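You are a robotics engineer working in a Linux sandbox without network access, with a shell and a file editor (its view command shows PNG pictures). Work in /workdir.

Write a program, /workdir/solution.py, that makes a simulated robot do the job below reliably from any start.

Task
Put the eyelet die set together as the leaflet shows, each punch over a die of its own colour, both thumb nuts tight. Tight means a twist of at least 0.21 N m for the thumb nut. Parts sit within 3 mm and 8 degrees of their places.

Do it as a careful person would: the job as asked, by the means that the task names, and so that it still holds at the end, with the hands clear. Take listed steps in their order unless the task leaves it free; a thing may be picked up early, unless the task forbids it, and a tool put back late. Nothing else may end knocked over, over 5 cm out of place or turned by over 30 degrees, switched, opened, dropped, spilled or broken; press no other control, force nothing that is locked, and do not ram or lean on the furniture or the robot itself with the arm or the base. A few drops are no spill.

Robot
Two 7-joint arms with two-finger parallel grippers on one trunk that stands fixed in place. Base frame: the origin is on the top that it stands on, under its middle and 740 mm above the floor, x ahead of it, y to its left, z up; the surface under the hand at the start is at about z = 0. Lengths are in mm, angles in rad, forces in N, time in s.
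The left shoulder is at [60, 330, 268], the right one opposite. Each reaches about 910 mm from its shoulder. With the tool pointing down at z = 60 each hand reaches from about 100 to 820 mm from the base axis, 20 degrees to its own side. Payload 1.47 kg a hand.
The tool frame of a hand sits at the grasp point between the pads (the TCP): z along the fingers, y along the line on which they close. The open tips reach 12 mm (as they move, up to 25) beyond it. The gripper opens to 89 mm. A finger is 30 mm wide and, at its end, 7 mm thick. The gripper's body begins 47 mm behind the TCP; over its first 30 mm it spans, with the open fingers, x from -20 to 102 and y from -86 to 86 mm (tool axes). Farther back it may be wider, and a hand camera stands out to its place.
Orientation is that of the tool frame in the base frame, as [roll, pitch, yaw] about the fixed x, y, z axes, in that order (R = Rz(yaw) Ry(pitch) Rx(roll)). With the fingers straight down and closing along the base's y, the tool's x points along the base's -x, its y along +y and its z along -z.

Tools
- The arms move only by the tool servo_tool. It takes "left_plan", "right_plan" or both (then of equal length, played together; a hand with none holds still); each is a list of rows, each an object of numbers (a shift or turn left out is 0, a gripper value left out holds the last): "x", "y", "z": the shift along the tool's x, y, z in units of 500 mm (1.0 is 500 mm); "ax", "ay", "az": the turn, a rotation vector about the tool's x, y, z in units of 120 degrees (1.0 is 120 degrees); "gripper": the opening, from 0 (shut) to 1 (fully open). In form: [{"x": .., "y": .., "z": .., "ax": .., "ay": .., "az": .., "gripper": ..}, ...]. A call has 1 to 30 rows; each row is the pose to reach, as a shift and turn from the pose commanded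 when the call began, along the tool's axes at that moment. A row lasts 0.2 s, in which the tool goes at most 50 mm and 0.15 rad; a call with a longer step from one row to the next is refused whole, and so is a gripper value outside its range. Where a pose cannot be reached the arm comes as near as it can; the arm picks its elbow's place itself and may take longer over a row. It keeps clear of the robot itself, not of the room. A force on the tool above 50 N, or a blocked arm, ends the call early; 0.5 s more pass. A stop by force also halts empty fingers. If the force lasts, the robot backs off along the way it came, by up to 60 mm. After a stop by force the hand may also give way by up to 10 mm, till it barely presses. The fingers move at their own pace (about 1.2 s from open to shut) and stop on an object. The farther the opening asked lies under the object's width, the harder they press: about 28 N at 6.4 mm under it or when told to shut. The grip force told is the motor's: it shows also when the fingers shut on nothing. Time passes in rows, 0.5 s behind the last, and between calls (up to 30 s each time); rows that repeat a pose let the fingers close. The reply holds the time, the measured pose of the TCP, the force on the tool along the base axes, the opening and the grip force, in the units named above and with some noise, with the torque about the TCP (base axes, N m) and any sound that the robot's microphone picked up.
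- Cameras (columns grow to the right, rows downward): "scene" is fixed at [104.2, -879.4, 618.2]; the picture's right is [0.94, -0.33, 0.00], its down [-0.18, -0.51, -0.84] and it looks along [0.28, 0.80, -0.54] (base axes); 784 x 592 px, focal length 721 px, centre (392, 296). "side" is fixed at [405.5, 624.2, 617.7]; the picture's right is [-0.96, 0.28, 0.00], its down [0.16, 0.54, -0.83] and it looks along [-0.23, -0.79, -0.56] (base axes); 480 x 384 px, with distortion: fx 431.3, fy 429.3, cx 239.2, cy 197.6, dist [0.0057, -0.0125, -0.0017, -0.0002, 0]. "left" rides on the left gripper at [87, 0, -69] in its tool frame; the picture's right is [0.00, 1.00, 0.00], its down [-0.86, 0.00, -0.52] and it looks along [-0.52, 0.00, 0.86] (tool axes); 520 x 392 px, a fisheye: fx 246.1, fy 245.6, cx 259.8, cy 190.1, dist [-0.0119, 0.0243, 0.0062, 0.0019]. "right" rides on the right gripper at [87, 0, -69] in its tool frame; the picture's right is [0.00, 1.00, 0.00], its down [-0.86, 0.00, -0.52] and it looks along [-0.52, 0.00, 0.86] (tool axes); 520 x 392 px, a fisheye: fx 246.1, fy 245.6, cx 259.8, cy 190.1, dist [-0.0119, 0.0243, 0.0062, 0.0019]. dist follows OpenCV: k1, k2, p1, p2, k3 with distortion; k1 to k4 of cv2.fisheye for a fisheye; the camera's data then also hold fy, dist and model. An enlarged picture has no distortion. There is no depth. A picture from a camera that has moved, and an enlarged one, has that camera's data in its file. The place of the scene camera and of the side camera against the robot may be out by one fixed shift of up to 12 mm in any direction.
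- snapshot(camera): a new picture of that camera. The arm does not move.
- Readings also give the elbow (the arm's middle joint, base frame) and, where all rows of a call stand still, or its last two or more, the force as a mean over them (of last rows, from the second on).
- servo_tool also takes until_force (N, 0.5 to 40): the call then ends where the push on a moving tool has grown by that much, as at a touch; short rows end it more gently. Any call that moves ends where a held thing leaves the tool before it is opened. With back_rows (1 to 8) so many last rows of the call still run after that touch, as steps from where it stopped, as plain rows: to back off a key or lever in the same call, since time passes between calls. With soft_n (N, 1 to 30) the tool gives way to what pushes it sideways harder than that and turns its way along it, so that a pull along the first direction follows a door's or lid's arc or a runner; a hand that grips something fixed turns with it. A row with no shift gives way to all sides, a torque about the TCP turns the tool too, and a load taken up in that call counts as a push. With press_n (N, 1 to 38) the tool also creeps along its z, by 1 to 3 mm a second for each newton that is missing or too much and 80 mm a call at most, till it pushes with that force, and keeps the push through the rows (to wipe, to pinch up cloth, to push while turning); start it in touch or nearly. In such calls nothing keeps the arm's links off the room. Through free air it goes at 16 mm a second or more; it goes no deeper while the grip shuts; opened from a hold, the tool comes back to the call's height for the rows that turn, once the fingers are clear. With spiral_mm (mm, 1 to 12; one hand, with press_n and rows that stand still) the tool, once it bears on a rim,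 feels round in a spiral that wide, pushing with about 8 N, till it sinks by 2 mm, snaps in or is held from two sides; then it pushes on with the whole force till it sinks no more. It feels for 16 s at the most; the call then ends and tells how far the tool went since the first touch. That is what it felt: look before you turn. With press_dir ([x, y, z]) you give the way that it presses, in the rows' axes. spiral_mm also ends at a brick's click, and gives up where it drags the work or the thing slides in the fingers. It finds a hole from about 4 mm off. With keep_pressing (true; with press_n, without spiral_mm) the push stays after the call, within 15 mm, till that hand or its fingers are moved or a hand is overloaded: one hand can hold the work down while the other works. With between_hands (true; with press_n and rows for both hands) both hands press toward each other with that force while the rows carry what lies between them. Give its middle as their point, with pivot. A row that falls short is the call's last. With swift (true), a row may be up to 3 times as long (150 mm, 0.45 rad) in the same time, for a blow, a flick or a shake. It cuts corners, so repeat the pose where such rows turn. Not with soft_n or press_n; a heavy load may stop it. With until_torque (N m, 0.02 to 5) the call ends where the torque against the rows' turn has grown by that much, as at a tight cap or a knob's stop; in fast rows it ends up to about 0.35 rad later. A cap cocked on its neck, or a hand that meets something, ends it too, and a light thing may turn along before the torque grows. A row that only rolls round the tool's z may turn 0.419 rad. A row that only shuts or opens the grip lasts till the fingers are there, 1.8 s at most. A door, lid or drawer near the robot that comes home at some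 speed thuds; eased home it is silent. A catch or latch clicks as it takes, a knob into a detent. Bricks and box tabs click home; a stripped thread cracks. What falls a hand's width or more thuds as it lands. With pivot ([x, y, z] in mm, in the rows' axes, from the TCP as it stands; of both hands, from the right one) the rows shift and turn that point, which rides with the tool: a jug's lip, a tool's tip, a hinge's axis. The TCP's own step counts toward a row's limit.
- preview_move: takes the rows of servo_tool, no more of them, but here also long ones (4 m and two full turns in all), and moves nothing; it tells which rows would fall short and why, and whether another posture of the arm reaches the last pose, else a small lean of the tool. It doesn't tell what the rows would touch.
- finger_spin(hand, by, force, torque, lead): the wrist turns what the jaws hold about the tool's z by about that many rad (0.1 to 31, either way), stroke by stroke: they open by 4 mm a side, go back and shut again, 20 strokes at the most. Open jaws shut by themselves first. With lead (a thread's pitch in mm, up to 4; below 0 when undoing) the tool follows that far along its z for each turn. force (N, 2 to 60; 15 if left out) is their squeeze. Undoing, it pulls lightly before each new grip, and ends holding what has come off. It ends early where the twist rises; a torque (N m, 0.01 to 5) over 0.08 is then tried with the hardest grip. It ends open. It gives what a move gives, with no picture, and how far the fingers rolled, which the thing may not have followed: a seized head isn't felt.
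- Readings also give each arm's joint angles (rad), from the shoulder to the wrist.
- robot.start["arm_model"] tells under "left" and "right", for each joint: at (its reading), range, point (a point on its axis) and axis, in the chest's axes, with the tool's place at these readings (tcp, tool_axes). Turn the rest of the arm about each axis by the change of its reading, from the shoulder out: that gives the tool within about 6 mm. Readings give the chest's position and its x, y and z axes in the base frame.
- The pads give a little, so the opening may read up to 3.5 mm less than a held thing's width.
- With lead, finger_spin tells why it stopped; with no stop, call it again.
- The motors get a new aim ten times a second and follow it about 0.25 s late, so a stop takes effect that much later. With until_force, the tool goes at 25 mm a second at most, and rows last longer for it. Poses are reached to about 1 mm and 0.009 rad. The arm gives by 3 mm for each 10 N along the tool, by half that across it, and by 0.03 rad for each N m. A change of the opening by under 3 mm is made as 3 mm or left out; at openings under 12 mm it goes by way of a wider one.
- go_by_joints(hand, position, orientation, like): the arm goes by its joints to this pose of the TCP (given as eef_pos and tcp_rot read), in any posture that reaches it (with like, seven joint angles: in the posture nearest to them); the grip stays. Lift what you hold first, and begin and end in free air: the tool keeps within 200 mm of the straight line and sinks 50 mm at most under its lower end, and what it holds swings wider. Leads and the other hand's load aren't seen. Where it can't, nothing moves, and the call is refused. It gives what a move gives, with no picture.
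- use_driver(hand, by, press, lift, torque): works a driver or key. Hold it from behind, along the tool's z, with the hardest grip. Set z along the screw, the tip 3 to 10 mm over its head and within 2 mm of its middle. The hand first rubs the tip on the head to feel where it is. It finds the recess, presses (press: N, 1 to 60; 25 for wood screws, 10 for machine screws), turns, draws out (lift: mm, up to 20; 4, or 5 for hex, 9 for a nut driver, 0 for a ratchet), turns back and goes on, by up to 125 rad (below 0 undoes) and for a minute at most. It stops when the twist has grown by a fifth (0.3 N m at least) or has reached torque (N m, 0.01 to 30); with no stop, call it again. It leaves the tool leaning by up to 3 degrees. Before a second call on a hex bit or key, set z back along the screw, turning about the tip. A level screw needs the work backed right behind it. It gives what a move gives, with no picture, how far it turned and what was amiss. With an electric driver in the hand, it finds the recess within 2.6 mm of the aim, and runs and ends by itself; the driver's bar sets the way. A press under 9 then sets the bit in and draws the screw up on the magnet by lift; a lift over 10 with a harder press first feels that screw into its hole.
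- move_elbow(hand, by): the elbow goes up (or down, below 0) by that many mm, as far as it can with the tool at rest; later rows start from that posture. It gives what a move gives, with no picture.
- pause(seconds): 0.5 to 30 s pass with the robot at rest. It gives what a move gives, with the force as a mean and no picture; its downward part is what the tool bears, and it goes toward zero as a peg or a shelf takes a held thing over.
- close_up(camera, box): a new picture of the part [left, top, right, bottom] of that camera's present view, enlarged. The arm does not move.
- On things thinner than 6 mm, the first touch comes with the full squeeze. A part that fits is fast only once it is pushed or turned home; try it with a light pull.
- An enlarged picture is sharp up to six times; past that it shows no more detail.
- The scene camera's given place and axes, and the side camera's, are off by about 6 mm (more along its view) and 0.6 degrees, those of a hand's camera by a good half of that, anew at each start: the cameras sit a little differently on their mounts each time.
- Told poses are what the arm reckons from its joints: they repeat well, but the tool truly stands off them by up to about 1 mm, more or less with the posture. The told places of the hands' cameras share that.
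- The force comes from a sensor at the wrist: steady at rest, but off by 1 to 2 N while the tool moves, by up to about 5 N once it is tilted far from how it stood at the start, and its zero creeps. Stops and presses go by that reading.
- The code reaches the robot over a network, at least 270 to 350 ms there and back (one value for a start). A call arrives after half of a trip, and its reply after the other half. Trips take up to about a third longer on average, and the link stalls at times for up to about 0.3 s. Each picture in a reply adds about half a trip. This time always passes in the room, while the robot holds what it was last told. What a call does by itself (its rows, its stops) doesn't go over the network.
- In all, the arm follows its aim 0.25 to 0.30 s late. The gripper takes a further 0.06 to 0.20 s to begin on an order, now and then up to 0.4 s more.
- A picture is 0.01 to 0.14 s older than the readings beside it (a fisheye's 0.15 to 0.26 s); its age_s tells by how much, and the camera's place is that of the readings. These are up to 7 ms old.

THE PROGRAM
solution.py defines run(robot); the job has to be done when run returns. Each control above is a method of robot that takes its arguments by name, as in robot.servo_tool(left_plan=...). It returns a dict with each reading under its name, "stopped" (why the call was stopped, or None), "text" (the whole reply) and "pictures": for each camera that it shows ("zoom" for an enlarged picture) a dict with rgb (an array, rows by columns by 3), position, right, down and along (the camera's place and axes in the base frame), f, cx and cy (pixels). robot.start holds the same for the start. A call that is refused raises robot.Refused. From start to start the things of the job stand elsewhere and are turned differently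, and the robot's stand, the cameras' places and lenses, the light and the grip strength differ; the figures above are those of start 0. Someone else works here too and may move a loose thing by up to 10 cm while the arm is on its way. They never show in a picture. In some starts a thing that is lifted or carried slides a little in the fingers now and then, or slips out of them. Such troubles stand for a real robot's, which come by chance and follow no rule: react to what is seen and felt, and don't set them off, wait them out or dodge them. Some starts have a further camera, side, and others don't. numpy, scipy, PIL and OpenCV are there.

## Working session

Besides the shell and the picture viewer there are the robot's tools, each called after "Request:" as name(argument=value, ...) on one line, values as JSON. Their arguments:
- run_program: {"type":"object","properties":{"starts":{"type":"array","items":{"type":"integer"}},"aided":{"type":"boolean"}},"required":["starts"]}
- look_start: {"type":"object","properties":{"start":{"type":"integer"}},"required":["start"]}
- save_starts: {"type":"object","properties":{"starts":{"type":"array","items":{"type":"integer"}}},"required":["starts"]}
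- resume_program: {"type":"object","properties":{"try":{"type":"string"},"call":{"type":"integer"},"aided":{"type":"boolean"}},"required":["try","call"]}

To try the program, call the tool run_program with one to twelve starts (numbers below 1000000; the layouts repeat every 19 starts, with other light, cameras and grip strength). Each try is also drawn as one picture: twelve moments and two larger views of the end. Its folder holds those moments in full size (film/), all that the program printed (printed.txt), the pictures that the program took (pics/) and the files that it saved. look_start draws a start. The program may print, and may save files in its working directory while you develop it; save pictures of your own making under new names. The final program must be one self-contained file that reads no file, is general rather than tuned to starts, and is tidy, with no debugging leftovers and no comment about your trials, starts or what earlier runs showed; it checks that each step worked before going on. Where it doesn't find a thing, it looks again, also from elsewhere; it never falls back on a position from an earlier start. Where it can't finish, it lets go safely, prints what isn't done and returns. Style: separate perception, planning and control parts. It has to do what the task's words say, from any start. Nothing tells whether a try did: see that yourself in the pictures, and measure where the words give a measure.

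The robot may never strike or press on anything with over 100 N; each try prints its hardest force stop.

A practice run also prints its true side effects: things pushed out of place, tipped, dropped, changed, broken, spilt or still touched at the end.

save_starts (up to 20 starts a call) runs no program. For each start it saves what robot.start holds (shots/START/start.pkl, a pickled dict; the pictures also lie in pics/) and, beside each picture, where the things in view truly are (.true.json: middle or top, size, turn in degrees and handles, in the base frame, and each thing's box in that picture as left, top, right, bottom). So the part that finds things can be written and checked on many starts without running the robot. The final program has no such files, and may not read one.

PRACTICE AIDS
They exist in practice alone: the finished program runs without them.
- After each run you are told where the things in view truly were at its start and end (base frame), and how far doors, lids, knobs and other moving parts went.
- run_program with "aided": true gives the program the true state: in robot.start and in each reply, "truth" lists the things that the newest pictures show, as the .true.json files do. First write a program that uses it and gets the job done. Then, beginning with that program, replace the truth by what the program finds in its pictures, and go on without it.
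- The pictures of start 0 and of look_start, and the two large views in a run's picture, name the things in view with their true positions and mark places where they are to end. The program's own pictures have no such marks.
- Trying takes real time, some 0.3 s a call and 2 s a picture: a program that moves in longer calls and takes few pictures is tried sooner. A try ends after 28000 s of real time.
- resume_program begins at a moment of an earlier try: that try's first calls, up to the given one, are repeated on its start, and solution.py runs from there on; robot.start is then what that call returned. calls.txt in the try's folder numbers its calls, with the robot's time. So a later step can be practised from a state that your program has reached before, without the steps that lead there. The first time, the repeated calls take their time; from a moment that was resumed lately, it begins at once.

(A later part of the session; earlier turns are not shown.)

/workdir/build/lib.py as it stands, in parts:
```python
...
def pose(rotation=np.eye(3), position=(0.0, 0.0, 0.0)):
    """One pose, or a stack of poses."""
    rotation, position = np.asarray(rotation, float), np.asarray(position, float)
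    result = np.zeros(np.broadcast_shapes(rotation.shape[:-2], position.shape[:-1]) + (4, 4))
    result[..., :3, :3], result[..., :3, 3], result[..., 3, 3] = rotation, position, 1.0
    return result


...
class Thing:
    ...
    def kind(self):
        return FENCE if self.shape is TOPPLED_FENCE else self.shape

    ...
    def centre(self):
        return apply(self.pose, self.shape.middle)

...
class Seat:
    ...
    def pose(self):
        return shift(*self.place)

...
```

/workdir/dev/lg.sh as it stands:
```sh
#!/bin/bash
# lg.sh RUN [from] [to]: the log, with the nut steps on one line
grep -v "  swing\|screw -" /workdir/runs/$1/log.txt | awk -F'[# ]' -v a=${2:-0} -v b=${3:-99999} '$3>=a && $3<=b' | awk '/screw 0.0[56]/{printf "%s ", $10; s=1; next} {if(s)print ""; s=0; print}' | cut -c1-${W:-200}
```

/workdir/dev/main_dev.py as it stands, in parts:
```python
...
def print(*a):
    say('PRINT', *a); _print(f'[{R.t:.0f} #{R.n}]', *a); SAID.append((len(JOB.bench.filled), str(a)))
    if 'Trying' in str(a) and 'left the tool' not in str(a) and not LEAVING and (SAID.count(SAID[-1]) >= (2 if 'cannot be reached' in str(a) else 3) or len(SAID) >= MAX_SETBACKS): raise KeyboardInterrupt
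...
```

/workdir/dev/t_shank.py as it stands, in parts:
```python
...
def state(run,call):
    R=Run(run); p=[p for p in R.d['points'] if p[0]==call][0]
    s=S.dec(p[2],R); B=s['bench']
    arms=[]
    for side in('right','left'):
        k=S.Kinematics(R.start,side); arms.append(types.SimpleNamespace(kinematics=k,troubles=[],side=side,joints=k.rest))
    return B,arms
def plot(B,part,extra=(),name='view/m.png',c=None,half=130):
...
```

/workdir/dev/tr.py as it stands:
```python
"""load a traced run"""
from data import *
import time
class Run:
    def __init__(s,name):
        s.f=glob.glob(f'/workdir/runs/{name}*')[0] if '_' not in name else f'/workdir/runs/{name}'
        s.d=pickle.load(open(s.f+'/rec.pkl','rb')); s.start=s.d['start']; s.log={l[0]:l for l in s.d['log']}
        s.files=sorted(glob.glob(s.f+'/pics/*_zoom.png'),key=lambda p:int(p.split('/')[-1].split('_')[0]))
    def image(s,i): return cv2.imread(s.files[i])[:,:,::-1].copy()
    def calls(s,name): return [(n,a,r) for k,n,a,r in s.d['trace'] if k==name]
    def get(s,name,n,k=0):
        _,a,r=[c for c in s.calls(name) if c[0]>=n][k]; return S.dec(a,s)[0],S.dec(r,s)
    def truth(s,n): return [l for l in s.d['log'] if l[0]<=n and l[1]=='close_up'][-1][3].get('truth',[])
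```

```bash
cd /workdir && cat src/33_find.py src/31_fit.py src/25_robot_model.py; cat dev/t_shank.py
```

```text
FLAT = np.array([8, 8, 0, 0, 0, 0.08])
NEARLY_FLAT = np.array([8, 8, 1, 0.003, 0.003, 0.08])
ROLLING = np.array([3, 3, 0, 0, 0, 0.2])
LOOSE = np.array([3, 3, 3, 0.25, 0.25, 0.25])
LOOSE_PLATE = np.array([5, 5, 3, 0.03, 0.03, 0.06])
TUMBLED = np.array([6, 6, 12, 0.25, 0.25, 0.06])
COARSE_TO_FINE = (4, 3, 2, 1.5, 1, 0.7, 0.5, 0.4)


def mean_seen(values):
    """The mean over the first axis of the values that are not nan, and how many there are."""
    count = np.isfinite(values).sum(0)
    return np.nansum(values, 0) / np.maximum(count, 1), count


def showing(views, point, margin):
    """The views that show the point, or miss it by less than the margin."""
    return [view for view in views if view.shows(view.pixels(point), -margin * view.scale)] or views


def best_fit(fits):
    return max(fits, key=lambda thing: thing.evidence, default=None)


def likeliest(fits):
    """The first fit, which is the expected one, unless another is clearly better."""
    best = best_fit(fits)
    return best if best.evidence > fits[0].evidence + 0.15 * abs(fits[0].evidence) + 5 else fits[0]


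def slide_and_flip(thing, views, freedom, occluders, slides):
    """A long, nearly symmetric thing fitted anew, also further along itself and end for end."""
    finals = []
    for shape in (FENCE, TOPPLED_FENCE) if thing.kind is FENCE else [thing.shape]:
        guesses = [Thing(shape, thing.pose @ shift(x=slide) @ turn(Z, angle))
                   for slide in slides for angle in (0, np.pi)]
        fits = [refine(guess, views, freedom, occluders, (3, 2, 1)) for guess in guesses]
        fits.sort(key=lambda fit: -fit.evidence)
        finals.append(best_fit(refine(fit, views, freedom, occluders, (2, 1.5, 1, 0.7, 0.5))
                               for fit in fits[:3]))
    return best_fit(finals)


def likely_poses(shape, all_clues, turns, origins, count):
    """The best few unlike poses of a large shape in any of the turns at any of the origins."""
    def alike(turns, other):
        return np.abs(turns[:, :3, 0] @ other[:3, 0]) > 0.9

    origins = np.broadcast_to(origins, (len(turns),) + origins.shape[-2:])
    scores = np.vstack([weigh_poses(shape, turns[first:first + 12], origins[first:first + 12],
                                    all_clues) for first in range(0, len(turns), 12)])
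    return [guess for _, guess in best_poses(scores, turns, origins, count, alike, 30)]


def best_rough_fit(shape, all_clues, guesses, freedom, occluders):
    views = [clues.view for clues in all_clues]
    return best_fit(refine(Thing(shape, guess), showing(views, guess[:3, 3], 0.8 * shape.reach),
                           freedom, occluders, (5, 4, 3, 2, 1.5, 1, 0.7)) for guess in guesses)


def find_leaflets(all_clues):
    """The leaflets that stand at the back of the bench, facing the robot."""
    origins = grid(np.arange(460, 660, 5.0), np.arange(-700, 800, 5.0), [0])
    turns, leaflets = turn(Z, np.radians(np.arange(-6, 7, 1.5))), []
    while len(origins):
        guesses = likely_poses(LEAFLET, all_clues, turns, origins, 3)
        found = best_rough_fit(LEAFLET, all_clues, guesses, FLAT, ())
        if found.match < 0.45 or found.evidence < 50:
            break
        leaflets.append(found)
        origins = origins[np.abs(origins[:, 1] - found.pose[1, 3]) > 430]
    return leaflets


def coloured_spots(shape, all_clues, area, height, others, count):
    """The places at a height where the pictures show most of the shape's colour."""
    xs, ys = (np.arange(*span, 6.0) for span in area)
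    spots = grid(xs, ys, [height])
    cover, _ = mean_seen([clues.look_up(clues.colour(shape.colour), spots.reshape(len(xs), -1, 3))
                          for clues in all_clues])
    width = min(np.ptp(shape.hull[:, :2], axis=0).min(), 130)
    cover = ndimage.uniform_filter(cover, max(2, round(width / 6))).ravel()
    for solid in solids_of(other for other in others if other.shape.colour == shape.colour):
        cover[solid.distance(spots) < 0.4 * width] = 0
    order = np.argsort(-cover)[:count]
    return spots[order[cover[order] > max(0.35 * cover.max(), 0.1)]]


def level_guesses(shape, all_clues, area, others):
    """Likely poses on the table and, for a plate, on a board or its rails."""
    levels = (0, 10, 21) if shape in PLATES else [0]
    spots = coloured_spots(shape, all_clues, area, 20, others, 2500 // len(levels))
    origins = np.vstack([spots * [1, 1, 0] + level * Z for level in levels])
    if not len(origins):
        return []
    return likely_poses(shape, all_clues, turn(Z, circle_angles(72)), origins, 3)


def tumbled_guesses(shape, all_clues, area, others):
    """Likely poses of a plate that has fallen onto other things, at any height and slant."""
    middles = np.vstack([coloured_spots(shape, all_clues, area, height, others, 250)
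                         for height in range(12, 133, 15)])
    if not len(middles):
        return []
    headings = turn(Z, circle_angles(72))
    turns = np.vstack([headings[:36]] + [headings @ turn(Y, pitch) for pitch in (0.25, 0.5, 0.8)])
    guesses = likely_poses(shape, all_clues, turns, middles - rotate(turns, shape.middle[None]), 4)
    rolls = shift(*shape.middle) @ turn(X, [0, -0.45, 0.45, -0.9, 0.9]) @ shift(*-shape.middle)
    return [guess @ roll for guess in guesses for roll in rolls]


def find_large(shape, all_clues, area, others):
    """The likeliest pose of a board, a plate or the die set in the area, or None."""
    def search(method, spread):
        guesses = method(shape, all_clues, area, others)
        if not guesses:
            return Thing(shape, np.eye(4))
        rough = best_rough_fit(shape, all_clues, guesses, spread, solids_of(others))
        views = showing([clues.view for clues in all_clues], rough.centre, shape.reach)
        return slide_and_flip(rough, views, freedom, solids_of(others), slides)

    freedom, slides = (LOOSE_PLATE, range(-27, 28, 9)) if shape in PLATES else (FLAT, [0])
    best = search(level_guesses, freedom)
    if shape in PLATES and best.match < 0.65:
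        best = likeliest([best, search(tumbled_guesses, TUMBLED)])
    return best if best.match > 0.25 and best.evidence > 50 else None


def promising_spots(all_clues, area):
    """Places where the pictures agree on edges that run all ways, as round parts have them."""
    xs, ys = (np.arange(*span, 3.0) for span in area)
    votes = np.zeros((len(xs), len(ys)))
    for height in (8, 22, 38):
        spots = grid(xs, ys, [height]).reshape(len(xs), -1, 3)
        mean, count = mean_seen([clues.look_up(clues.roundness, spots) for clues in all_clues])
        votes = np.maximum(votes, mean * count / (count + 0.3))
    peaks = np.argwhere((votes == ndimage.maximum_filter(votes, 7)) & (votes > 0.25))
    return [np.array([xs[i], ys[j], 20]) for i, j in peaks[np.argsort(-votes[tuple(peaks.T)])]]


def guesses_near(spot, all_clues, relief):
    """Round parts, each with its score, that would explain the pictures near the spot."""
    def alike(turns, other):
        return turns[:, :3, 2] @ other[:3, 2] > 0.75

    all_clues = [clues for clues in all_clues
                 if np.isfinite(clues.look_up(clues.open, spot[None])[0])]
    around = spot + grid(*[np.arange(-14, 15, 3.5)] * 2, [0])
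    offsets = grid(*[np.arange(-30, 31, 2.5)] * 2, [0])
    for shape in ROUND_PARTS:
        tints = [clues.look_up(clues.colour(shape.colour), around) for clues in all_clues]
        if np.any(np.greater(tints, 0.45)):
            turns = all_turns(shape)
            origins = relief.drop(shape, turns, spot + offsets[norm(offsets) < shape.reach + 2])
            scores = weigh_poses(shape, turns, origins, all_clues)
            for score, guess in best_poses(scores, turns, origins, 4, alike, 15):
                yield Thing(shape, guess, evidence=score)


def worth_fitting(guesses):
    """The guesses that are neither repeats nor far worse than their rivals for the same spot."""
    kept = []
    for guess in sorted(guesses, key=lambda guess: -guess.evidence):
        rivals = [other for other in kept if norm(other.centre - guess.centre) < 14]
        repeated = any(other.shape is guess.shape and np.abs(other.pose - guess.pose).max() < 0.1
                       for other in rivals)
        least = max([-25] + [other.evidence * 0.7 - 30 for other in rivals])
        if not repeated and guess.evidence > least:
            kept.append(guess)
    return kept


def sinks_into(part, solids):
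    return any(solid.distance(apply(part.pose, part.shape.core)).min() < 0 for solid in solids)


def at_rest(part, relief, views, occluders):
    """The part moved to where it would rest, unless the pictures speak against that."""
    rested = part
    for _ in range(2):
        rested = Thing(part.shape, relief.settle(rested))
        rested = refine(rested, views, ROLLING, occluders, (1.5, 1, 0.7))
    on_level_ground = np.ptp(relief.under(apply(part.pose, 1.2 * part.shape.skin))) < 1
    agrees = rested.pose[:3, 2] @ part.pose[:3, 2] > (0.93 if on_level_ground else 0.997)
    near = norm(rested.centre - part.centre) < 6
    if agrees and near:
        return replace(part, pose=rested.pose)
    sunk = max(0.0, -apply(part.pose, part.shape.skin)[:, 2].min())
    return replace(part, pose=shift(z=sunk) @ part.pose)


def find_round_parts(views, area, standing, taken, hints, tolerance):
    """All that looks like a round part in the area, among the things known to stand there.

    No part is found within the solids that are taken.  Hints are parts that were seen before.
    """
    walls = TRUNK + solids_of(thing for thing in standing if thing.shape is LEAFLET)
    heels = solids_of(thing for thing in standing if thing.shape is HEEL_BOARD)
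    screens = walls + [solid for solid in heels if not solid.floor]
    all_clues = [Clues(view, 1, standing, screens) for view in views]
    relief, occluders = Relief(standing), TRUNK + solids_of(standing)
    guesses = [guess for spot in promising_spots(all_clues, area)
               if min(solid.distance(spot * [1, 1, 0.2]) for solid in walls) > 3
               for guess in guesses_near(spot, all_clues, relief)]

    def surroundings(guess):
        return showing(views, guess.centre, 10), near_solids(occluders, guess.centre, 70)

    def fitted(guess):
        seen, near = surroundings(guess)
        return refine(guess, seen, LOOSE, near, np.geomspace(1.8, tolerance, 5))

    parts = []
    for part in sorted(map(fitted, worth_fitting(guesses) + hints), key=lambda fit: -fit.evidence):
        if part.evidence > 15 and not sinks_into(part, screens + taken + solids_of(parts)):
            if part.shape is SPRING:  # its coils are easily taken for its ends
                part = best_fit(fitted(Thing(SPRING, part.pose @ shift(z=z))) for z in (-6, 0, 6))
            parts.append(at_rest(part, relief, *surroundings(part)))
    return parts
def crowding(places, pieces):
    """For each piece of edge in a picture, given in mm: how many of them run along there."""
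    ways, headings = places[:, None] - places, unit(pieces)
    along = dot(ways, headings)
    nearness = np.exp(-0.5 * (along ** 2 / 1.5 ** 2 + (dot(ways, ways) - along ** 2) / 0.8 ** 2))
    return np.maximum(1, (nearness * (headings @ headings.T) ** 4) @ norm(pieces) / 3.8)


def edge_errors(thing, view, occluders, reach, pivot):
    """How far the thing's edges lie from the picture's.

    Returns the errors in mm, their weights, the edges' seen lengths, and the errors' slopes
    against a twist of the thing about the pivot and against a twist of the camera.
    """
    to_camera = inverse(view.camera) @ thing.pose
    edges = thing.shape.outline(inverse(to_camera)[:3, 3])
    edges = edges[view.shows(view.project(apply(to_camera, edges[:, :3])))]
    edges = edges[~hidden(occluders, view.eye, apply(thing.pose, edges[:, :3]), -0.4)]
    if not len(edges):
        return np.zeros(0), np.zeros(0), np.zeros(0), np.zeros((0, 12))
    points = apply(to_camera, edges[:, :3])
    pixels, scale = view.project(points), view.focal / points[:, 2]
    pieces = view.project(points + rotate(to_camera, edges[:, 3:])) - pixels
    normals, lengths = unit(pieces[:, ::-1] * [-1, 1]), norm(pieces) / scale
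    if thing.shape.is_round:
        lengths /= crowding(pixels / scale.mean(), pieces / scale.mean())
    offsets, clear = view.nearest_edges(pixels, normals, max(0.8, reach * scale.mean()))
    slope = np.c_[normals, -dot(normals, points[:, :2]) / points[:, 2]]
    to_pivot = inverse(pivot) @ view.camera
    own = rotate(to_pivot, slope)
    slopes = [own, np.cross(apply(to_pivot, points), own), -slope, -np.cross(points, slope)]
    return offsets / scale, clear, lengths, np.hstack(slopes)


def colours_seen(thing, view, occluders):
    points = apply(thing.pose, thing.shape.core)
    pixels = view.pixels(points)
    seen = view.shows(pixels) & ~hidden(occluders, view.eye, points, -0.4)
    return view.colour_at(thing.shape.colour, pixels[seen])


def colour_weight(shape):
    """How many mm of edge one point of the right colour is worth."""
    return (50 if shape.is_round else 300) / len(shape.core)


def refine(thing, views, freedom, occluders, reaches, pivot=None, mount=None):
    """The thing moved onto the edges in the pictures, looking less far for them each time.

    The freedom is how far it may be expected to shift along and turn about the pivot's axes, by
    default the base's axes at its centre.  A camera mount that is handed in, and that the views
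    share, is corrected along with it.
    """
    thing = Thing(thing.shape, thing.pose)
    pivot = pose(position=thing.centre) if pivot is None else pivot
    spread = np.r_[freedom, np.repeat([4.0, 0.008], 3) * (mount is not None)]
    moved = np.zeros(12)
    for reach in reaches:
        measured = [edge_errors(thing, view, occluders, reach, pivot) for view in views]
        errors, clear, lengths, slopes = map(np.concatenate, zip(*measured))
        slopes *= spread
        trust, step = clear * np.minimum(lengths, 2) / (2 * reach) ** 2, np.zeros(12)
        for _ in range(3):
            weighted = slopes.T * trust / (1 + ((errors - slopes @ step) / reach) ** 2) ** 2
            step = np.linalg.solve(weighted @ slopes + np.eye(12), weighted @ errors - moved)
        moved += step
        thing.pose = pivot @ from_twist((step * spread)[:6]) @ inverse(pivot) @ thing.pose
        if mount is not None:
            mount[:] = mount @ from_twist((step * spread)[6:])
    found = clear * np.exp(-0.5 * ((errors - slopes @ step) / (0.1 + reaches[-1])) ** 2)
    thing.match = found @ lengths / max(lengths.sum(), 1e-6)
    tints = np.concatenate([colours_seen(thing, view, occluders) for view in views])
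    thing.tint = tints.mean() if len(tints) else 0.0
    thing.evidence = (found - 0.35) @ lengths + colour_weight(thing.shape) * (tints - 0.5).sum()
    return thing
CAMERA = shift(87, 0, -69) @ turn(Y, -0.543) @ turn(Z, np.pi / 2)
FULL_GAP = 88.0
PAD_HALF_WIDTH, PAD_LENGTH = 16.0, 41.0


def tip_reach(gap):
    """How far the finger tips stand beyond the grasp point; the fingers swing on 55 mm links."""
    return np.sqrt(55.0 ** 2 - (gap / 2 - 9) ** 2) - 30


def gripper_at(tool, gap):
    """The solids of the gripper that stand in its own camera's sight."""
    tip, face = tip_reach(gap), gap / 2
    solids = [box((-24, 31), (-56, 56), (-120, -46))]
    for side in (-1, 1):
        pad, back, links = np.sort(side * (face + np.array([[0, 6.5], [6.5, 17], [0, 45]])))
        solids += [box((-PAD_HALF_WIDTH, PAD_HALF_WIDTH), pad, (tip - PAD_LENGTH, tip)),
                   box((-9, 9), back, (tip - 55, tip - 8)),
                   box((-16, 16), links, (-60, tip - PAD_LENGTH))]
    return [solid.moved(tool) for solid in solids]


def hand_spheres(gap):
    """Rows of x, y, z and radius that cover the gripper and its camera in the tool frame."""
    tip, face = tip_reach(gap), gap / 2
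    joint = np.array([0, face + 10.5, tip - 47.5])
    knuckle = [0, np.interp(gap, [0, 27, 45, 88], [47, 61, 68, 81]),
               np.interp(gap, [0, 27, 45, 88], [-45, -51, -56, -75])]
    inner_link = np.linspace(joint, [0, 15, -60], 3)[:, None] + np.outer([-9, 0, 9], X)
    mirrored = [
        (grid([-16, -8, 0, 8, 16], [face, face + 6.5], [tip]), 0.0),
        (grid(np.linspace(-13, 13, 5), [face + 3.25], tip - np.r_[3.25, 10, 18, 27, 37]), 3.25),
        (grid([-4, 4], [face + 9.5], tip - np.arange(12, 45, 8)), 4.5),
        (inner_link.reshape(-1, 3), 7.0),
        (np.linspace(joint, knuckle, 4)[1:], 8.5),
        (np.linspace(knuckle, [0, 45, -92], 3)[1:], 10.0),
        (grid([-11, 3, 17], [8, 25, 42], [-59]), 12.5),
        (grid([1], [0.1, 24], [-84, -108]), 32.0),
        (grid([0], [16], [-132, -156]), 38.0),
        (grid([-48], [9], [-91, -103, -115]), 12.0),
        (np.array([[81, 7, -80], [95, 7, -75], [105, 7, -90], [91, 7, -97]]), 9.0),
    ]
    central = [
        (np.linspace([38, 0, -128], [80, 0, -96], 4), 15.0),
        (grid([0], [0], [-180, -210, -240]), 45.0),
        (np.array([[0, -42, -175]]), 17.0),
    ]
    parts = mirrored + [(points * [1, -1, 1], radius) for points, radius in mirrored] + central
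    spheres = np.vstack([np.c_[points, np.full(len(points), radius)] for points, radius in parts])
    spheres[:, 3] += 0.03 * np.clip(-20 - spheres[:, 2], 0, 200)
    return spheres


TABLE = box((-60, 900), (-1200, 1200), (-100, 0), floor=True)
WALL = box((690, 900), (-1200, 1200), (0, 1000))
MAST = [cylinder(48, (0, 100)), box((-115, 80), (-26, 26), (95, 124)),
        bar((15, 0, 120), (-60, 0, 700), 26)]
TRUNK = MAST + [cylinder(radius, z, 60, y) for y in (-330, 330)
                for radius, z in ((66, (0, 14)), (52, (0, 330)))]
SHOULDERS = [cylinder(radius, z, 60, y) for y in (-330, 330)
             for radius, z in ((66, (90, 190)), (85, (190, 620)))]
BACKDROP = box((0, 200), (-900, 900), (0, 312)).moved(shift(x=490) @ turn(Y, np.pi / 6))
HEADROOM = box((-60, 900), (-1200, 1200), (-100, 110), floor=True)
TRAVEL_HEIGHT = 132.0
from t_plan import *
from tr import Run
def state(run,call):
    R=Run(run); p=[p for p in R.d['points'] if p[0]==call][0]
    s=S.dec(p[2],R); B=s['bench']
    arms=[]
    for side in('right','left'):
        k=S.Kinematics(R.start,side); arms.append(types.SimpleNamespace(kinematics=k,troubles=[],side=side,joints=k.rest))
    return B,arms
def plot(B,part,extra=(),name='view/m.png',c=None,half=130):
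    c=part.centre if c is None else c; k=3.0; im=np.full((int(2*half*k),int(2*half*k),3),255,np.uint8)
    def px(p): return np.round((np.c_[-(p[:,1]-c[1]),-(p[:,0]-c[0])]+half)*k).astype(np.int32)
    for s in sorted(S.near_solids(B.obstacles(),c,200),key=lambda s:s.corners()[:,2].max()):
        h=s.corners()[:,2].max()
        if h<=0: continue
        g=int(max(0,230-h*1.7)); cv2.fillConvexPoly(im,cv2.convexHull(px(s.corners())),(g,g,g))
    for p in px(S.apply(part.pose,part.shape.skin)): cv2.circle(im,tuple(map(int,p)),2,(0,0,255),-1)
    for pts in extra:
        for p in px(pts): cv2.circle(im,tuple(map(int,p)),1,(255,0,0),-1)
    cv2.imwrite('/workdir/'+name,im)
if __name__=='__main__':
    B,arms=state('036_start49',573); seat=[s for s in S.SEATS if s not in B.filled][0]; part=B.candidates(seat)[0]
    print(part.centre,part.pose[:3,2],B.shoe[:3,3])
    J=S.Job.__new__(S.Job); J.bench=B; J.worker=types.SimpleNamespace(arms=arms,arm=arms[0]); t0=time.time()
    p,a,m=J.choose([part],seat,arms) or (part,None,None); print((a.side+' '+desc(m)) if m else 'NONE',time.time()-t0)
    extra=[]
    if m: extra=[S.apply(m.pick.tool,S.hand_spheres(m.pick.gap)[:,:3])]
    for a in arms: d=S.plan_drag(a,part,B.obstacles(without=part)); print(d and (d[0][:3,3],d[1]))
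    plot(B,part,extra)
```

```bash
cd /workdir && cat dev/t_ins.py; cat dev/t_plan.py | head -40; for s in 56 57 58 59 61; do echo == $s; W=150 dev/lg.sh 038_start$s | grep -E "PRINT|FILL|plan_drag" | cut -c1-130 | head -40; done 2>&1 | head -150
```

```text
from tr import *
run,a,b,name=sys.argv[1],int(sys.argv[2]),int(sys.argv[3]),sys.argv[4]
R=Run(run)
for n in range(a,b):
    _,nm,kw,r=R.log[n]
    if nm=='close_up' or not isinstance(r,dict): continue
    side='left' if 'left_plan' in kw or kw.get('hand')=='left' else 'right'
    T={t['name']:t for t in r.get('truth',[])}; p=T.get(name,{}); s=T.get('die shoe',{})
    P=S.pose(S.Rotation.from_euler('xyz',r[side+'_tcp_rot']).as_matrix(),r[side+'_eef_pos'])
    print(n,len(kw.get(side+'_plan',[])),'*' if r['stopped'] else ' ',r[side+'_eef_pos'],'F',r[side+'_ft_force'],'M',r[side+'_moment'],'g',r[side+'_finger_force'],'|',p.get('centre'),p.get('foot_top_z'),p.get('yaw'),p.get('tilt'),'|',s.get('centre'),s.get('yaw'))
from t_small import *
import types
def bench_for(n):
    d=load(n); L=large(n); B=S.Bench()
    B.leaflets=[t for t in L if t.shape is S.LEAFLET]; B.boards=[t for t in L if t.shape.colour=='wood']
    B.shoe=[t for t in L if t.shape is S.SHOE][0].pose; B.parts=[t for t in L if t.shape in S.PLATES]
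    F=[S.Thing(SH[a],p,m,t,e) for a,p,m,t,e in pickle.load(open(f'/workdir/build/small{n}.pkl','rb'))]
    import os
    if os.path.exists(f'/workdir/build/close{n}.pkl'):
        B.parts+=[S.Thing(SH[r[4]],r[5],r[6],r[7],r[8]) for r in pickle.load(open(f'/workdir/build/close{n}.pkl','rb'))]
    else:
        for t in small_truth(d): B.parts.append(min(F,key=lambda f:S.norm(f.centre-t['centre'])))
        B.parts+=sorted([f for f in F if f.shape is S.NUT and f.centre[1]<B.border],key=lambda f:-f.evidence)[:2]
    arms=[]
    for s in('right','left'):
        k=S.Kinematics(d['start'],s); a=types.SimpleNamespace(kinematics=k,troubles=[],side=s,joints=k.rest); arms.append(a)
    return B,arms
def desc(m):
    g=m.grip; lean=np.degrees(np.arctan2(-g.held[0,2],-g.held[2,2]))
    return f"c{m.cost:.0f} lean{lean:.0f} g{g.cost:.0f} p{m.pick.cost:.0f} way{len(m.pick.way)} gap+{m.pick.gap-g.width:.0f}"+('' if m.rest is None else f' REST tilt{np.degrees(np.arccos(m.rest[2,2])):.0f}')
def run_plan(B,arms,out):
    J=S.Job.__new__(S.Job); J.bench=B; J.worker=types.SimpleNamespace(arms=arms,arm=arms[0])
    for seat in S.SEATS:
        P=B.candidates(seat); t0=time.time()
        if not P: out.append(f'  missing {seat.shape.name}'); B.filled+=(seat,); continue
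        p,a,m=J.choose(P,seat,arms) or (P[0],None,None); dt=time.time()-t0
        if m is None or m.cost>19 or dt>12 or m.rest is not None: out.append(f"  {seat.shape.name}{seat.place[0]} at({p.centre[0]:.0f},{p.centre[1]:.0f}) tilt{tilt(p):.0f}: {(a.side[0]+' '+desc(m)) if m else 'NONE'} {dt:.0f}s")
        B.forget(p); B.filled+=(seat,)
if __name__=='__main__':
  for n in map(int,sys.argv[1:]):
    B,arms=bench_for(n); T0=time.time(); out=[]; run_plan(B,arms,out)
    print(n,f'{time.time()-T0:.0f}s',*out,sep='\n')
== 56
[148 #89 p34] FILL edge fence 0
[224 #107 p39] PRINT Trying again: practice fall, it left the tool at [ 352.5 -210.2  174.8]
[236 #117 p43] FILL edge fence 0
[306 #127 p48]   plan_drag (array([ 395.02, -278.78,   69.81]), array([ 0., 28.,  0.])) 
[380 #151 p56] FILL edge fence 0
[419 #157 p59]   plan_drag (array([ 347.82, -275.71,   60.04]), array([28.,  0.,  0.])) 
[475 #179 p63] FILL edge fence 0
[514 #185 p66]   plan_drag (array([ 325.75, -272.44,   67.13]), array([28.,  0.,  0.])) 
[560 #198 p70] FILL edge fence 0
[601 #204 p73]   plan_drag (array([ 324.49, -272.19,   68.21]), array([28.,  0.,  0.])) 
[650 #217 p77] FILL edge fence 0
[690 #223 p80]   plan_drag (array([ 325.76, -271.64,   67.6 ]), array([28.,  0.,  0.])) 
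[736 #236 p84] FILL edge fence 0
[776 #242 p87]   plan_drag (array([ 327.36, -271.92,   67.56]), array([28.,  0.,  0.])) 
[822 #255 p91] FILL edge fence 0
[863 #261 p94]   plan_drag (array([ 328.33, -271.81,   66.39]), array([28.,  0.,  0.])) 
[910 #274 p98] FILL edge fence 0
[951 #280 p101]   plan_drag (array([ 330.39, -271.51,   66.71]), array([28.,  0.,  0.])) 
[999 #293 p105] FILL edge fence 0
[1038 #299 p108]   plan_drag (array([ 335.69, -271.71,   64.77]), array([28.,  0.,  0.])) 
[1084 #313 p112] FILL edge fence 0
[1125 #319 p115]   plan_drag (array([ 335.02, -271.09,   64.06]), array([28.,  0.,  0.])) 
[1167 #332 p119] FILL edge fence 0
[1207 #338 p122]   plan_drag (array([ 338.34, -270.09,   63.54]), array([28.,  0.,  0.])) 
[1254 #351 p126] FILL edge fence 0
[1298 #358 p129]   plan_drag (array([ 341.42, -270.18,   62.95]), array([28.,  0.,  0.])) 
[1342 #372 p133] FILL edge fence 0
[1387 #379 p136]   plan_drag (array([ 343.83, -270.11,   62.46]), array([28.,  0.,  0.])) 
[1435 #394 p140] FILL edge fence 0
[1480 #401 p143]   plan_drag (array([ 345.86, -270.02,   62.29]), array([28.,  0.,  0.])) 
[1529 #415 p147] FILL edge fence 0
[1572 #421 p150]   plan_drag (array([ 347.82, -269.47,   61.99]), array([28.,  0.,  0.])) 
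[1620 #437 p154] FILL edge fence 0
[1661 #443 p157]   plan_drag (array([ 353.94, -269.26,   59.77]), array([28.,  0.,  0.])) 
[1719 #465 p161] PRINT dev stop
== 57
[160 #89 p34] FILL edge fence 0
[234 #108 p39] PRINT Trying again: practice fall, it left the tool at [ 422.3 -345.7  162.4]
[250 #117 p43] FILL edge fence 0
[326 #129 p48]   plan_drag (array([ 453.97, -401.75,   70.7 ]), array([-10.72, -25.87,   0.  ])) 
[396 #150 p56] FILL edge fence 0
[436 #156 p59]   plan_drag (array([ 453.6 , -402.  ,   69.24]), array([-10.72, -25.87,   0.  ])) 
[475 #169 p63] FILL edge fence 0
[514 #175 p66]   plan_drag (array([ 454.23, -401.94,   69.98]), array([-10.72, -25.87,   0.  ])) 
[552 #187 p70] FILL edge fence 0
[590 #193 p73]   plan_drag (array([ 453.89, -401.98,   69.74]), array([-10.72, -25.87,   0.  ])) 
[630 #206 p77] FILL edge fence 0
[668 #212 p80]   plan_drag (array([ 454.18, -401.74,   70.29]), array([-10.72, -25.87,   0.  ])) 
[707 #224 p84] FILL edge fence 0
[746 #230 p87]   plan_drag (array([ 453.82, -401.86,   69.92]), array([-10.72, -25.87,   0.  ])) 
[786 #243 p91] FILL edge fence 0
[825 #249 p94]   plan_drag (array([ 454.04, -401.91,   69.9 ]), array([-10.72, -25.87,   0.  ])) 
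[864 #261 p98] FILL edge fence 0
[902 #267 p101]   plan_drag (array([ 453.73, -401.51,   70.53]), array([-10.72, -25.87,   0.  ])) 
[942 #279 p105] FILL edge fence 0
[980 #285 p108]   plan_drag (array([ 453.96, -401.66,   69.67]), array([-10.72, -25.87,   0.  ])) 
[1020 #298 p112] FILL edge fence 0
[1058 #304 p115]   plan_drag (array([ 453.94, -401.73,   69.56]), array([-10.72, -25.87,   0.  ])) 
[1099 #317 p119] FILL edge fence 0
[1137 #323 p122]   plan_drag (array([ 453.81, -401.76,   70.29]), array([-10.72, -25.87,   0.  ])) 
[1177 #335 p126] FILL edge fence 0
[1215 #341 p129]   plan_drag (array([ 453.83, -401.78,   69.94]), array([-10.72, -25.87,   0.  ])) 
[1256 #354 p133] FILL edge fence 0
[1295 #360 p136]   plan_drag (array([ 453.94, -401.89,   69.53]), array([-10.72, -25.87,   0.  ])) 
[1335 #373 p140] FILL edge fence 0
[1374 #379 p143]   plan_drag (array([ 453.75, -402.19,   69.86]), array([-10.72, -25.87,   0.  ])) 
[1414 #392 p147] FILL edge fence 0
[1453 #398 p150]   plan_drag (array([ 453.71, -401.45,   68.46]), array([-10.72, -25.87,   0.  ])) 
[1493 #411 p154] FILL edge fence 0
[1531 #417 p157]   plan_drag (array([ 453.57, -401.83,   69.86]), array([-10.72, -25.87,   0.  ])) 
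[1570 #430 p161] FILL edge fence 0
[1609 #436 p164]   plan_drag (array([ 453.86, -401.87,   69.95]), array([-10.72, -25.87,   0.  ])) 
[1649 #448 p168] FILL edge fence 0
[1687 #454 p171]   plan_drag (array([ 453.78, -402.12,   69.86]), array([-10.72, -25.87,   0.  ])) 
[1728 #467 p175] PRINT dev stop
== 58
[174 #96 p34] FILL edge fence 0
[270 #127 p45] FILL spring -75
[331 #156 p56] FILL spring 75
[392 #185 p67] FILL punch holder 0
[438 #202 p73] PRINT Trying again: practice fall, it left the tool at [ 308.7 -188.   156.2]
[452 #212 p77] FILL punch holder 0
[507 #223 p82]   plan_drag (array([ 392.29, -179.71,   38.11]), array([ -0., -28.,   0.])) 
[594 #256 p90] FILL punch holder 0
[634 #262 p93]   plan_drag (array([ 393.29, -205.86,   38.08]), array([ -0., -28.,   0.])) 
[691 #287 p97] FILL punch holder 0
[730 #294 p100]   plan_drag (array([ 392.73, -205.51,   38.26]), array([ -0., -28.,   0.])) 
[786 #319 p104] FILL punch holder 0
[825 #326 p107]   plan_drag (array([ 398.32, -257.11,   38.54]), array([ 0., 28.,  0.])) 
[880 #348 p111] FILL punch holder 0
[920 #354 p114]   plan_drag (array([ 399.68, -231.96,   38.01]), array([ -0., -28.,   0.])) 
[968 #375 p118] FILL punch holder 0
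[1008 #381 p121]   plan_drag (array([ 401.45, -257.36,   38.81]), array([-10.72,  25.87,   0.  ])) 
[1064 #406 p125] FILL punch holder 0
[1102 #412 p128]   plan_drag (array([ 392.77, -231.67,   38.65]), array([ 10.72, -25.87,   0.  ])) 
[1156 #431 p132] FILL punch holder 0
[1197 #437 p135]   plan_drag (array([ 403.86, -255.26,   38.24]), array([-10.72,  25.87,   0.  ])) 
[1249 #458 p139] FILL punch holder 0
[1287 #464 p142]   plan_drag (array([ 395.27, -230.48,   38.62]), array([ 10.72, -25.87,   0.  ])) 
[1346 #488 p146] FILL punch holder 0
[1386 #494 p149]   plan_drag (array([ 406.7 , -254.48,   38.33]), array([-10.72,  25.87,   0.  ])) 
[1438 #515 p153] FILL punch holder 0
[1477 #521 p156]   plan_drag (array([ 398.95, -230.62,   38.86]), array([ -0., -28.,   0.])) 
[1530 #542 p160] FILL punch holder 0
[1570 #548 p163]   plan_drag (array([ 401.3 , -255.34,   38.87]), array([-10.72,  25.87,   0.  ])) 
[1622 #570 p167] FILL punch holder 0
[1660 #576 p170]   plan_drag (array([ 395.08, -232.05,   38.73]), array([ 10.72, -25.87,   0.  ])) 
[1712 #595 p174] PRINT dev stop
== 59
[148 #83 p33] FILL edge fence 0
[225 #99 p38] PRINT Trying again: practice fall, it left the tool at [ 215.1 -158.3  161.5]
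[237 #108 p42] FILL edge fence 0
[321 #139 p54] FILL edge fence 0
[371 #153 p59] PRINT Trying again: practice fall, it left the tool at [ 172.9 -130.5  166. ]
[384 #162 p63] FILL edge fence 0
[442 #181 p70] PRINT Trying again: practice fall, it left the tool at [ 171.  -130.9  164.7]
[487 #200 p78] FILL edge fence 0
[580 #233 p90] FILL edge fence 0
[655 #253 p96] FILL edge fence 0
[716 #273 p102] FILL edge fence 0
[776 #293 p108] FILL edge fence 0
[837 #313 p114] FILL edge fence 0
[898 #333 p120] FILL edge fence 0
[958 #353 p126] FILL edge fence 0
[1018 #373 p132] FILL edge fence 0
[1080 #393 p138] FILL edge fence 0
[1139 #413 p144] FILL edge fence 0
[1201 #433 p150] FILL edge fence 0
[1262 #453 p156] FILL edge fence 0
[1297 #463 p160] PRINT Trying again: the hand met something on its way down
[1311 #473 p164] FILL edge fence 0
[1376 #493 p170] FILL edge fence 0
[1442 #514 p176] FILL edge fence 0
[1509 #535 p182] FILL edge fence 0
[1575 #556 p188] FILL edge fence 0
[1641 #577 p194] FILL edge fence 0
[1706 #598 p200] PRINT dev stop
== 61
[152 #91 p34] FILL edge fence 0
[224 #107 p39] PRINT Trying again: practice fall, it left the tool at [ 369.6 -204.   172.7]
[235 #116 p43] FILL edge fence 0
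[293 #133 p50] PRINT Trying again: practice fall, it left the tool at [ 351.4 -249.6  149. ]
[334 #151 p58] FILL edge fence 0
[391 #168 p63] PRINT Trying again: practice fall, it left the tool at [ 354.6 -209.3  172.8]
[404 #177 p67] FILL edge fence 0
[492 #210 p79] FILL edge fence 0
[574 #231 p85] FILL edge fence 0
[620 #250 p91] FILL edge fence 0
[689 #271 p97] FILL edge fence 0
```

```bash
cd /workdir/dev && cat > t_mass.py <<'E'
from tr import *
for run in ('037_start41','037_start49'):
    try: R=Run(run)
    except Exception as e: print(run,e); continue
    seen={}
    for n,(k,nm,kw,r) in enumerate(R.log):
        if nm!='servo_tool' or not isinstance(r,dict): continue
        side='left' if 'left_plan' in kw else 'right'
        g=r[side+'_finger_gap']; z=r[side+'_eef_pos'][2]
        if r[side+'_finger_force']>10 and z>150 and (abs(g-41)<2.5 or abs(g-13)<2): print(run,k,g,round(z),r[side+'_ft_force'],r[side+'_moment'])
E
ls ../runs | grep 037; python3 t_mass.py | head -40
cat > t_state.py <<'E'
from t_shank import *
run,call=sys.argv[1],int(sys.argv[2])
B,arms=state(run,call)
for p in B.parts:
    if not p.shape.is_round: print(p.shape.name,p.centre.round(1),'x',p.pose[:3,0].round(2),'z',p.pose[:3,2].round(2),round(p.match,2))
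part=[p for p in B.parts if p.kind.name==sys.argv[3]][0]
plot(B,part,half=170,name=f'view/m{sys.argv[4]}.png')
E
python3 t_state.py 038_start56 117 'edge fence' 1; python3 t_state.py 038_start57 117 'edge fence' 2;  python3 t_state.py 038_start58 212 'punch holder' 3; cd ..; python3 -c "
import cv2,numpy as np
cv2.imwrite('view/m.png',cv2.resize(np.hstack([cv2.imread(f'view/m{i}.png') for i in (1,2,3)]),None,fx=.55,fy=.55,interpolation=cv2.INTER_AREA))"
```

```text
037_start50
037_start52
037_start53
037_start60
037_start68
037_start41 [Errno 2] No such file or directory: '/workdir/runs/037_start41/rec.pkl'
037_start49 [Errno 2] No such file or directory: '/workdir/runs/037_start49/rec.pkl'Traceback (most recent call last):
  File "/workdir/dev/t_state.py", line 3, in <module>
    B,arms=state(run,call)
           ~~~~~^^^^^^^^^^
  File "/workdir/dev/t_shank.py", line 4, in state
    R=Run(run); p=[p for p in R.d['points'] if p[0]==call][0]
                  ~~~~~~~~~~~~~~~~~~~~~~~~~~~~~~~~~~~~~~~~^^^
IndexError: list index out of range
Traceback (most recent call last):
  File "/workdir/dev/t_state.py", line 3, in <module>
    B,arms=state(run,call)
           ~~~~~^^^^^^^^^^
  File "/workdir/dev/t_shank.py", line 4, in state
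    R=Run(run); p=[p for p in R.d['points'] if p[0]==call][0]
                  ~~~~~~~~~~~~~~~~~~~~~~~~~~~~~~~~~~~~~~~~^^^
IndexError: list index out of range
Traceback (most recent call last):
  File "/workdir/dev/t_state.py", line 3, in <module>
    B,arms=state(run,call)
           ~~~~~^^^^^^^^^^
  File "/workdir/dev/t_shank.py", line 4, in state
    R=Run(run); p=[p for p in R.d['points'] if p[0]==call][0]
                  ~~~~~~~~~~~~~~~~~~~~~~~~~~~~~~~~~~~~~~~~^^^
IndexError: list index out of range
[ WARN:0@0.066] global loadsave.cpp:275 findDecoder imread_('view/m2.png'): can't open/read file: check file path/integrity
[ WARN:0@0.066] global loadsave.cpp:275 findDecoder imread_('view/m3.png'): can't open/read file: check file path/integrity
Traceback (most recent call last):
  File "<string>", line 3, in <module>
    cv2.imwrite('view/m.png',cv2.resize(np.hstack([cv2.imread(f'view/m{i}.png') for i in (1,2,3)]),None,fx=.55,fy=.55,interpolation=cv2.INTER_AREA))
                                        ~~~~~~~~~^^^^^^^^^^^^^^^^^^^^^^^^^^^^^^^^^^^^^^^^^^^^^^^^^
ValueError: all the input arrays must have same number of dimensions, but the array at index 0 has 3 dimension(s) and the array at index 1 has 1 dimension(s)
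```

View /workdir/view/m.png

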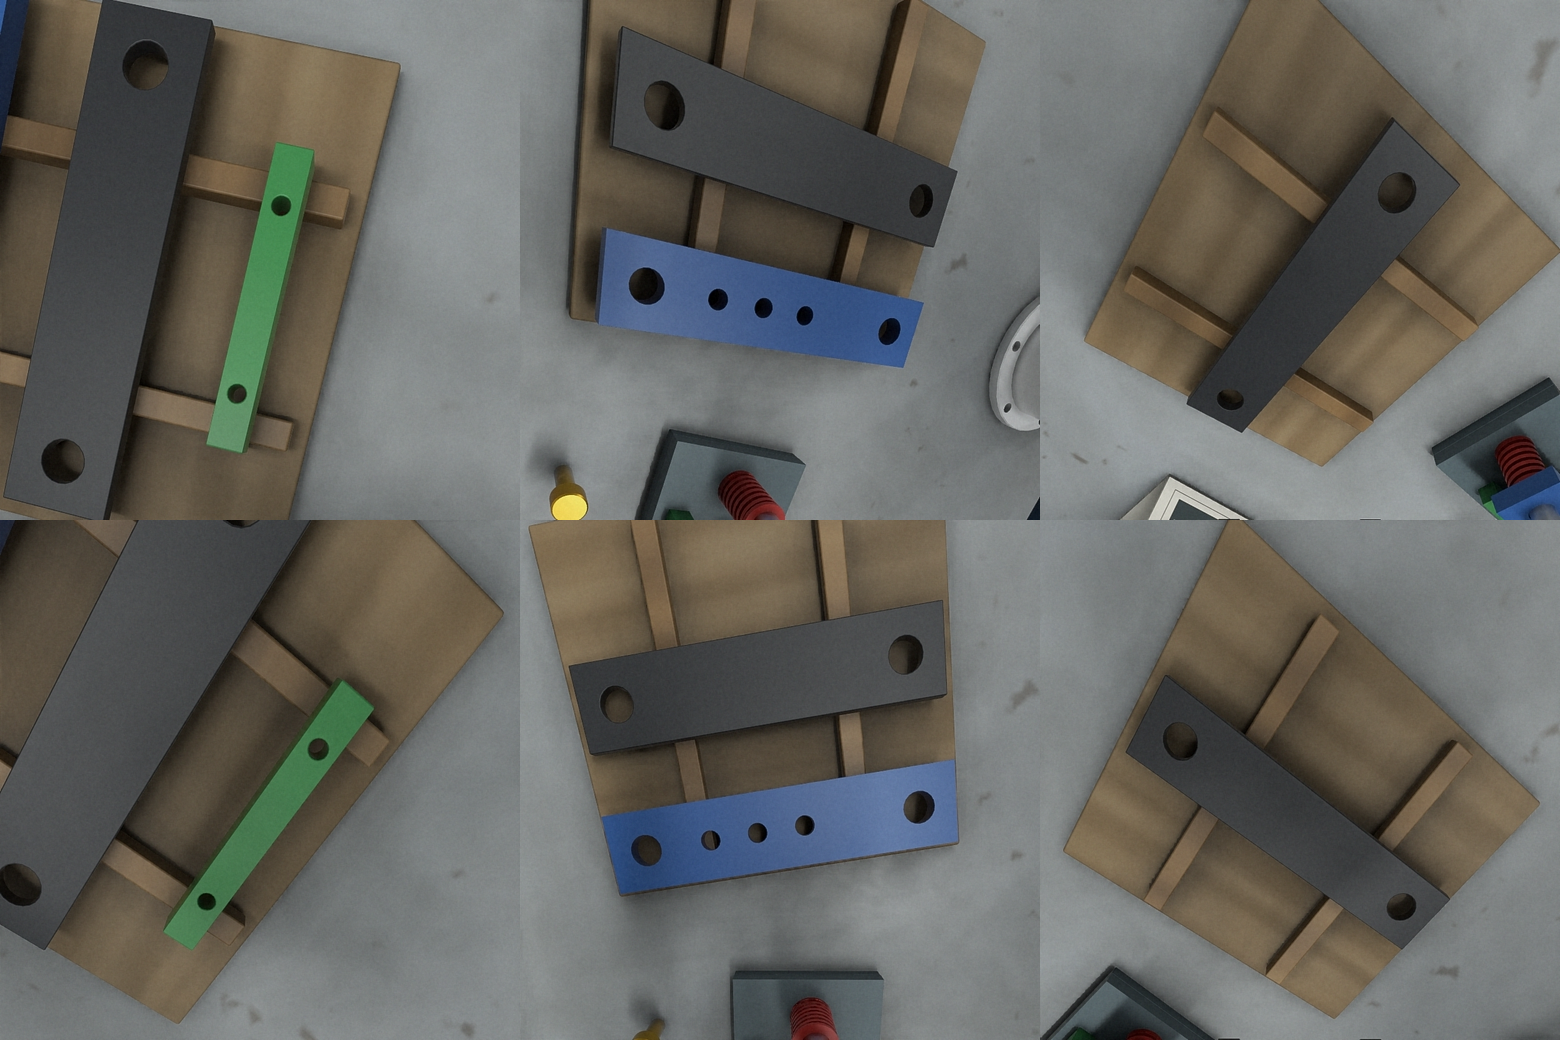

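```bash
cd /workdir/dev && sed -i "s/p=\[p for p in R.d\['points'\] if p\[0\]==call\]\[0\]/p=[p for p in R.d['points'] if p[0]>=call][0]/" t_shank.py && sed -i "s/'037_start41','037_start49'/'037_start50','037_start52'/" t_mass.py && python3 t_mass.py | head -30;  python3 t_state.py 038_start56 117 'edge fence' 1; python3 t_state.py 038_start57 117 'edge fence' 2;  python3 t_state.py 038_start58 212 'punch holder' 3; cd ..; python3 -c "
import cv2,numpy as np
cv2.imwrite('view/m.png',cv2.resize(np.hstack([cv2.imread(f'view/m{i}.png') for i in (1,2,3)]),None,fx=.5,fy=.5,interpolation=cv2.INTER_AREA))"
```

```text
punch holder [ 304.9 -241.7   27.6] x [-1.   -0.08 -0.  ] z [-0. -0.  1.] 0.9
striker plate [ 310.8 -315.7   24.6] x [ 1.    0.08 -0.  ] z [0.   0.01 1.  ] 0.79
toppled fence [ 346.3 -275.5   27.6] x [-0.97  0.07 -0.22] z [-0.22  0.01  0.98] 0.59
punch holder [ 350.2 -314.9   29.8] x [-0.98 -0.21 -0.  ] z [-0.  0.  1.] 0.83
striker plate [ 365.1 -387.3   26.6] x [-0.98 -0.21 -0.  ] z [-0.    0.01  1.  ] 0.82
toppled fence [ 407.2 -416.2   28.9] x [-0.93 -0.29 -0.21] z [-0.2  -0.06  0.98] 0.91
striker plate [ 344.2 -459.3   24.4] x [-1.    0.01  0.  ] z [ 0. -0.  1.] 0.72
punch holder [ 392.3 -179.7    6.9] x [ 0.15 -0.99 -0.  ] z [ 0. -0.  1.] 0.8Traceback (most recent call last):
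  File "/workdir/dev/t_mass.py", line 6, in <module>
    for n,(k,nm,kw,r) in enumerate(R.log):
          ^^^^^^^^^^^
TypeError: cannot unpack non-iterable int object
```

```bash
cd /workdir/dev && sed -i "s/for n,(k,nm,kw,r) in enumerate(R.log):/for k,nm,kw,r in R.log.values():/" t_mass.py && python3 t_mass.py | head -30
```

```text
037_start50 222 14.0 158 [-0.3, 0.1, -1.1] [0.0, -0.04, 0.0]
037_start50 223 14.0 155 [-0.1, 0.1, -0.7] [0.01, -0.02, 0.0]
037_start50 224 14.0 155 [-0.2, 0.0, -0.8] [0.01, -0.05, 0.0]
037_start50 225 14.0 155 [-0.2, 0.1, -0.9] [0.0, -0.03, 0.01]
037_start50 226 14.0 155 [-0.3, 0.1, -0.8] [-0.01, -0.05, 0.01]
037_start50 229 14.0 155 [-0.5, 0.4, -0.7] [-0.04, -0.06, 0.0]
037_start50 334 42.0 156 [0.0, 0.1, -3.0] [0.0, 0.0, 0.0]
037_start50 335 42.0 156 [0.1, -0.2, -2.7] [0.04, 0.02, 0.0]
037_start50 336 42.0 156 [0.0, 0.1, -2.9] [0.0, 0.01, 0.0]
037_start50 338 42.0 156 [0.1, 0.1, -3.0] [0.02, 0.02, 0.01]
037_start50 340 42.0 157 [0.0, 0.1, -2.8] [0.0, 0.01, 0.0]
037_start50 522 42.0 156 [0.0, 0.4, -4.6] [-0.04, 0.0, 0.0]
037_start50 523 42.0 156 [-0.1, 0.5, -4.9] [-0.07, 0.0, 0.02]
037_start50 524 42.0 156 [0.2, 0.2, -4.5] [-0.02, 0.04, 0.02]
037_start50 526 42.0 156 [0.1, 0.1, -4.6] [-0.01, 0.02, 0.01]
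037_start50 528 42.0 155 [0.1, 0.3, -4.6] [-0.04, 0.02, 0.01]
037_start50 529 42.0 152 [0.1, 0.2, -4.4] [-0.03, 0.02, 0.0]
037_start50 530 42.0 152 [0.3, 0.2, -4.4] [-0.02, 0.05, 0.01]
037_start50 532 42.0 152 [0.0, 0.7, -4.5] [-0.05, 0.0, 0.01]
037_start52 256 14.0 158 [0.9, 0.5, -1.0] [-0.07, 0.15, 0.01]
037_start52 257 14.0 157 [0.9, 0.5, -0.8] [-0.05, 0.15, 0.01]
037_start52 260 14.0 157 [0.8, 0.5, -0.5] [-0.05, 0.13, 0.01]
037_start52 343 42.0 156 [0.7, 0.5, -3.1] [-0.06, 0.12, 0.01]
037_start52 344 42.0 156 [0.8, 0.3, -2.6] [-0.02, 0.15, 0.01]
037_start52 345 42.0 155 [0.7, 0.3, -2.9] [-0.02, 0.13, 0.02]
037_start52 347 42.0 155 [0.8, 0.4, -2.9] [-0.03, 0.14, 0.01]
037_start52 349 42.0 156 [0.7, 0.6, -2.8] [-0.06, 0.13, 0.0]
037_start52 350 42.0 152 [0.6, 0.5, -2.9] [-0.05, 0.1, 0.02]
037_start52 351 42.0 151 [0.7, 0.4, -2.6] [-0.05, 0.12, 0.01]
037_start52 353 42.0 151 [0.5, 0.5, -3.1] [-0.04, 0.11, 0.0]
```

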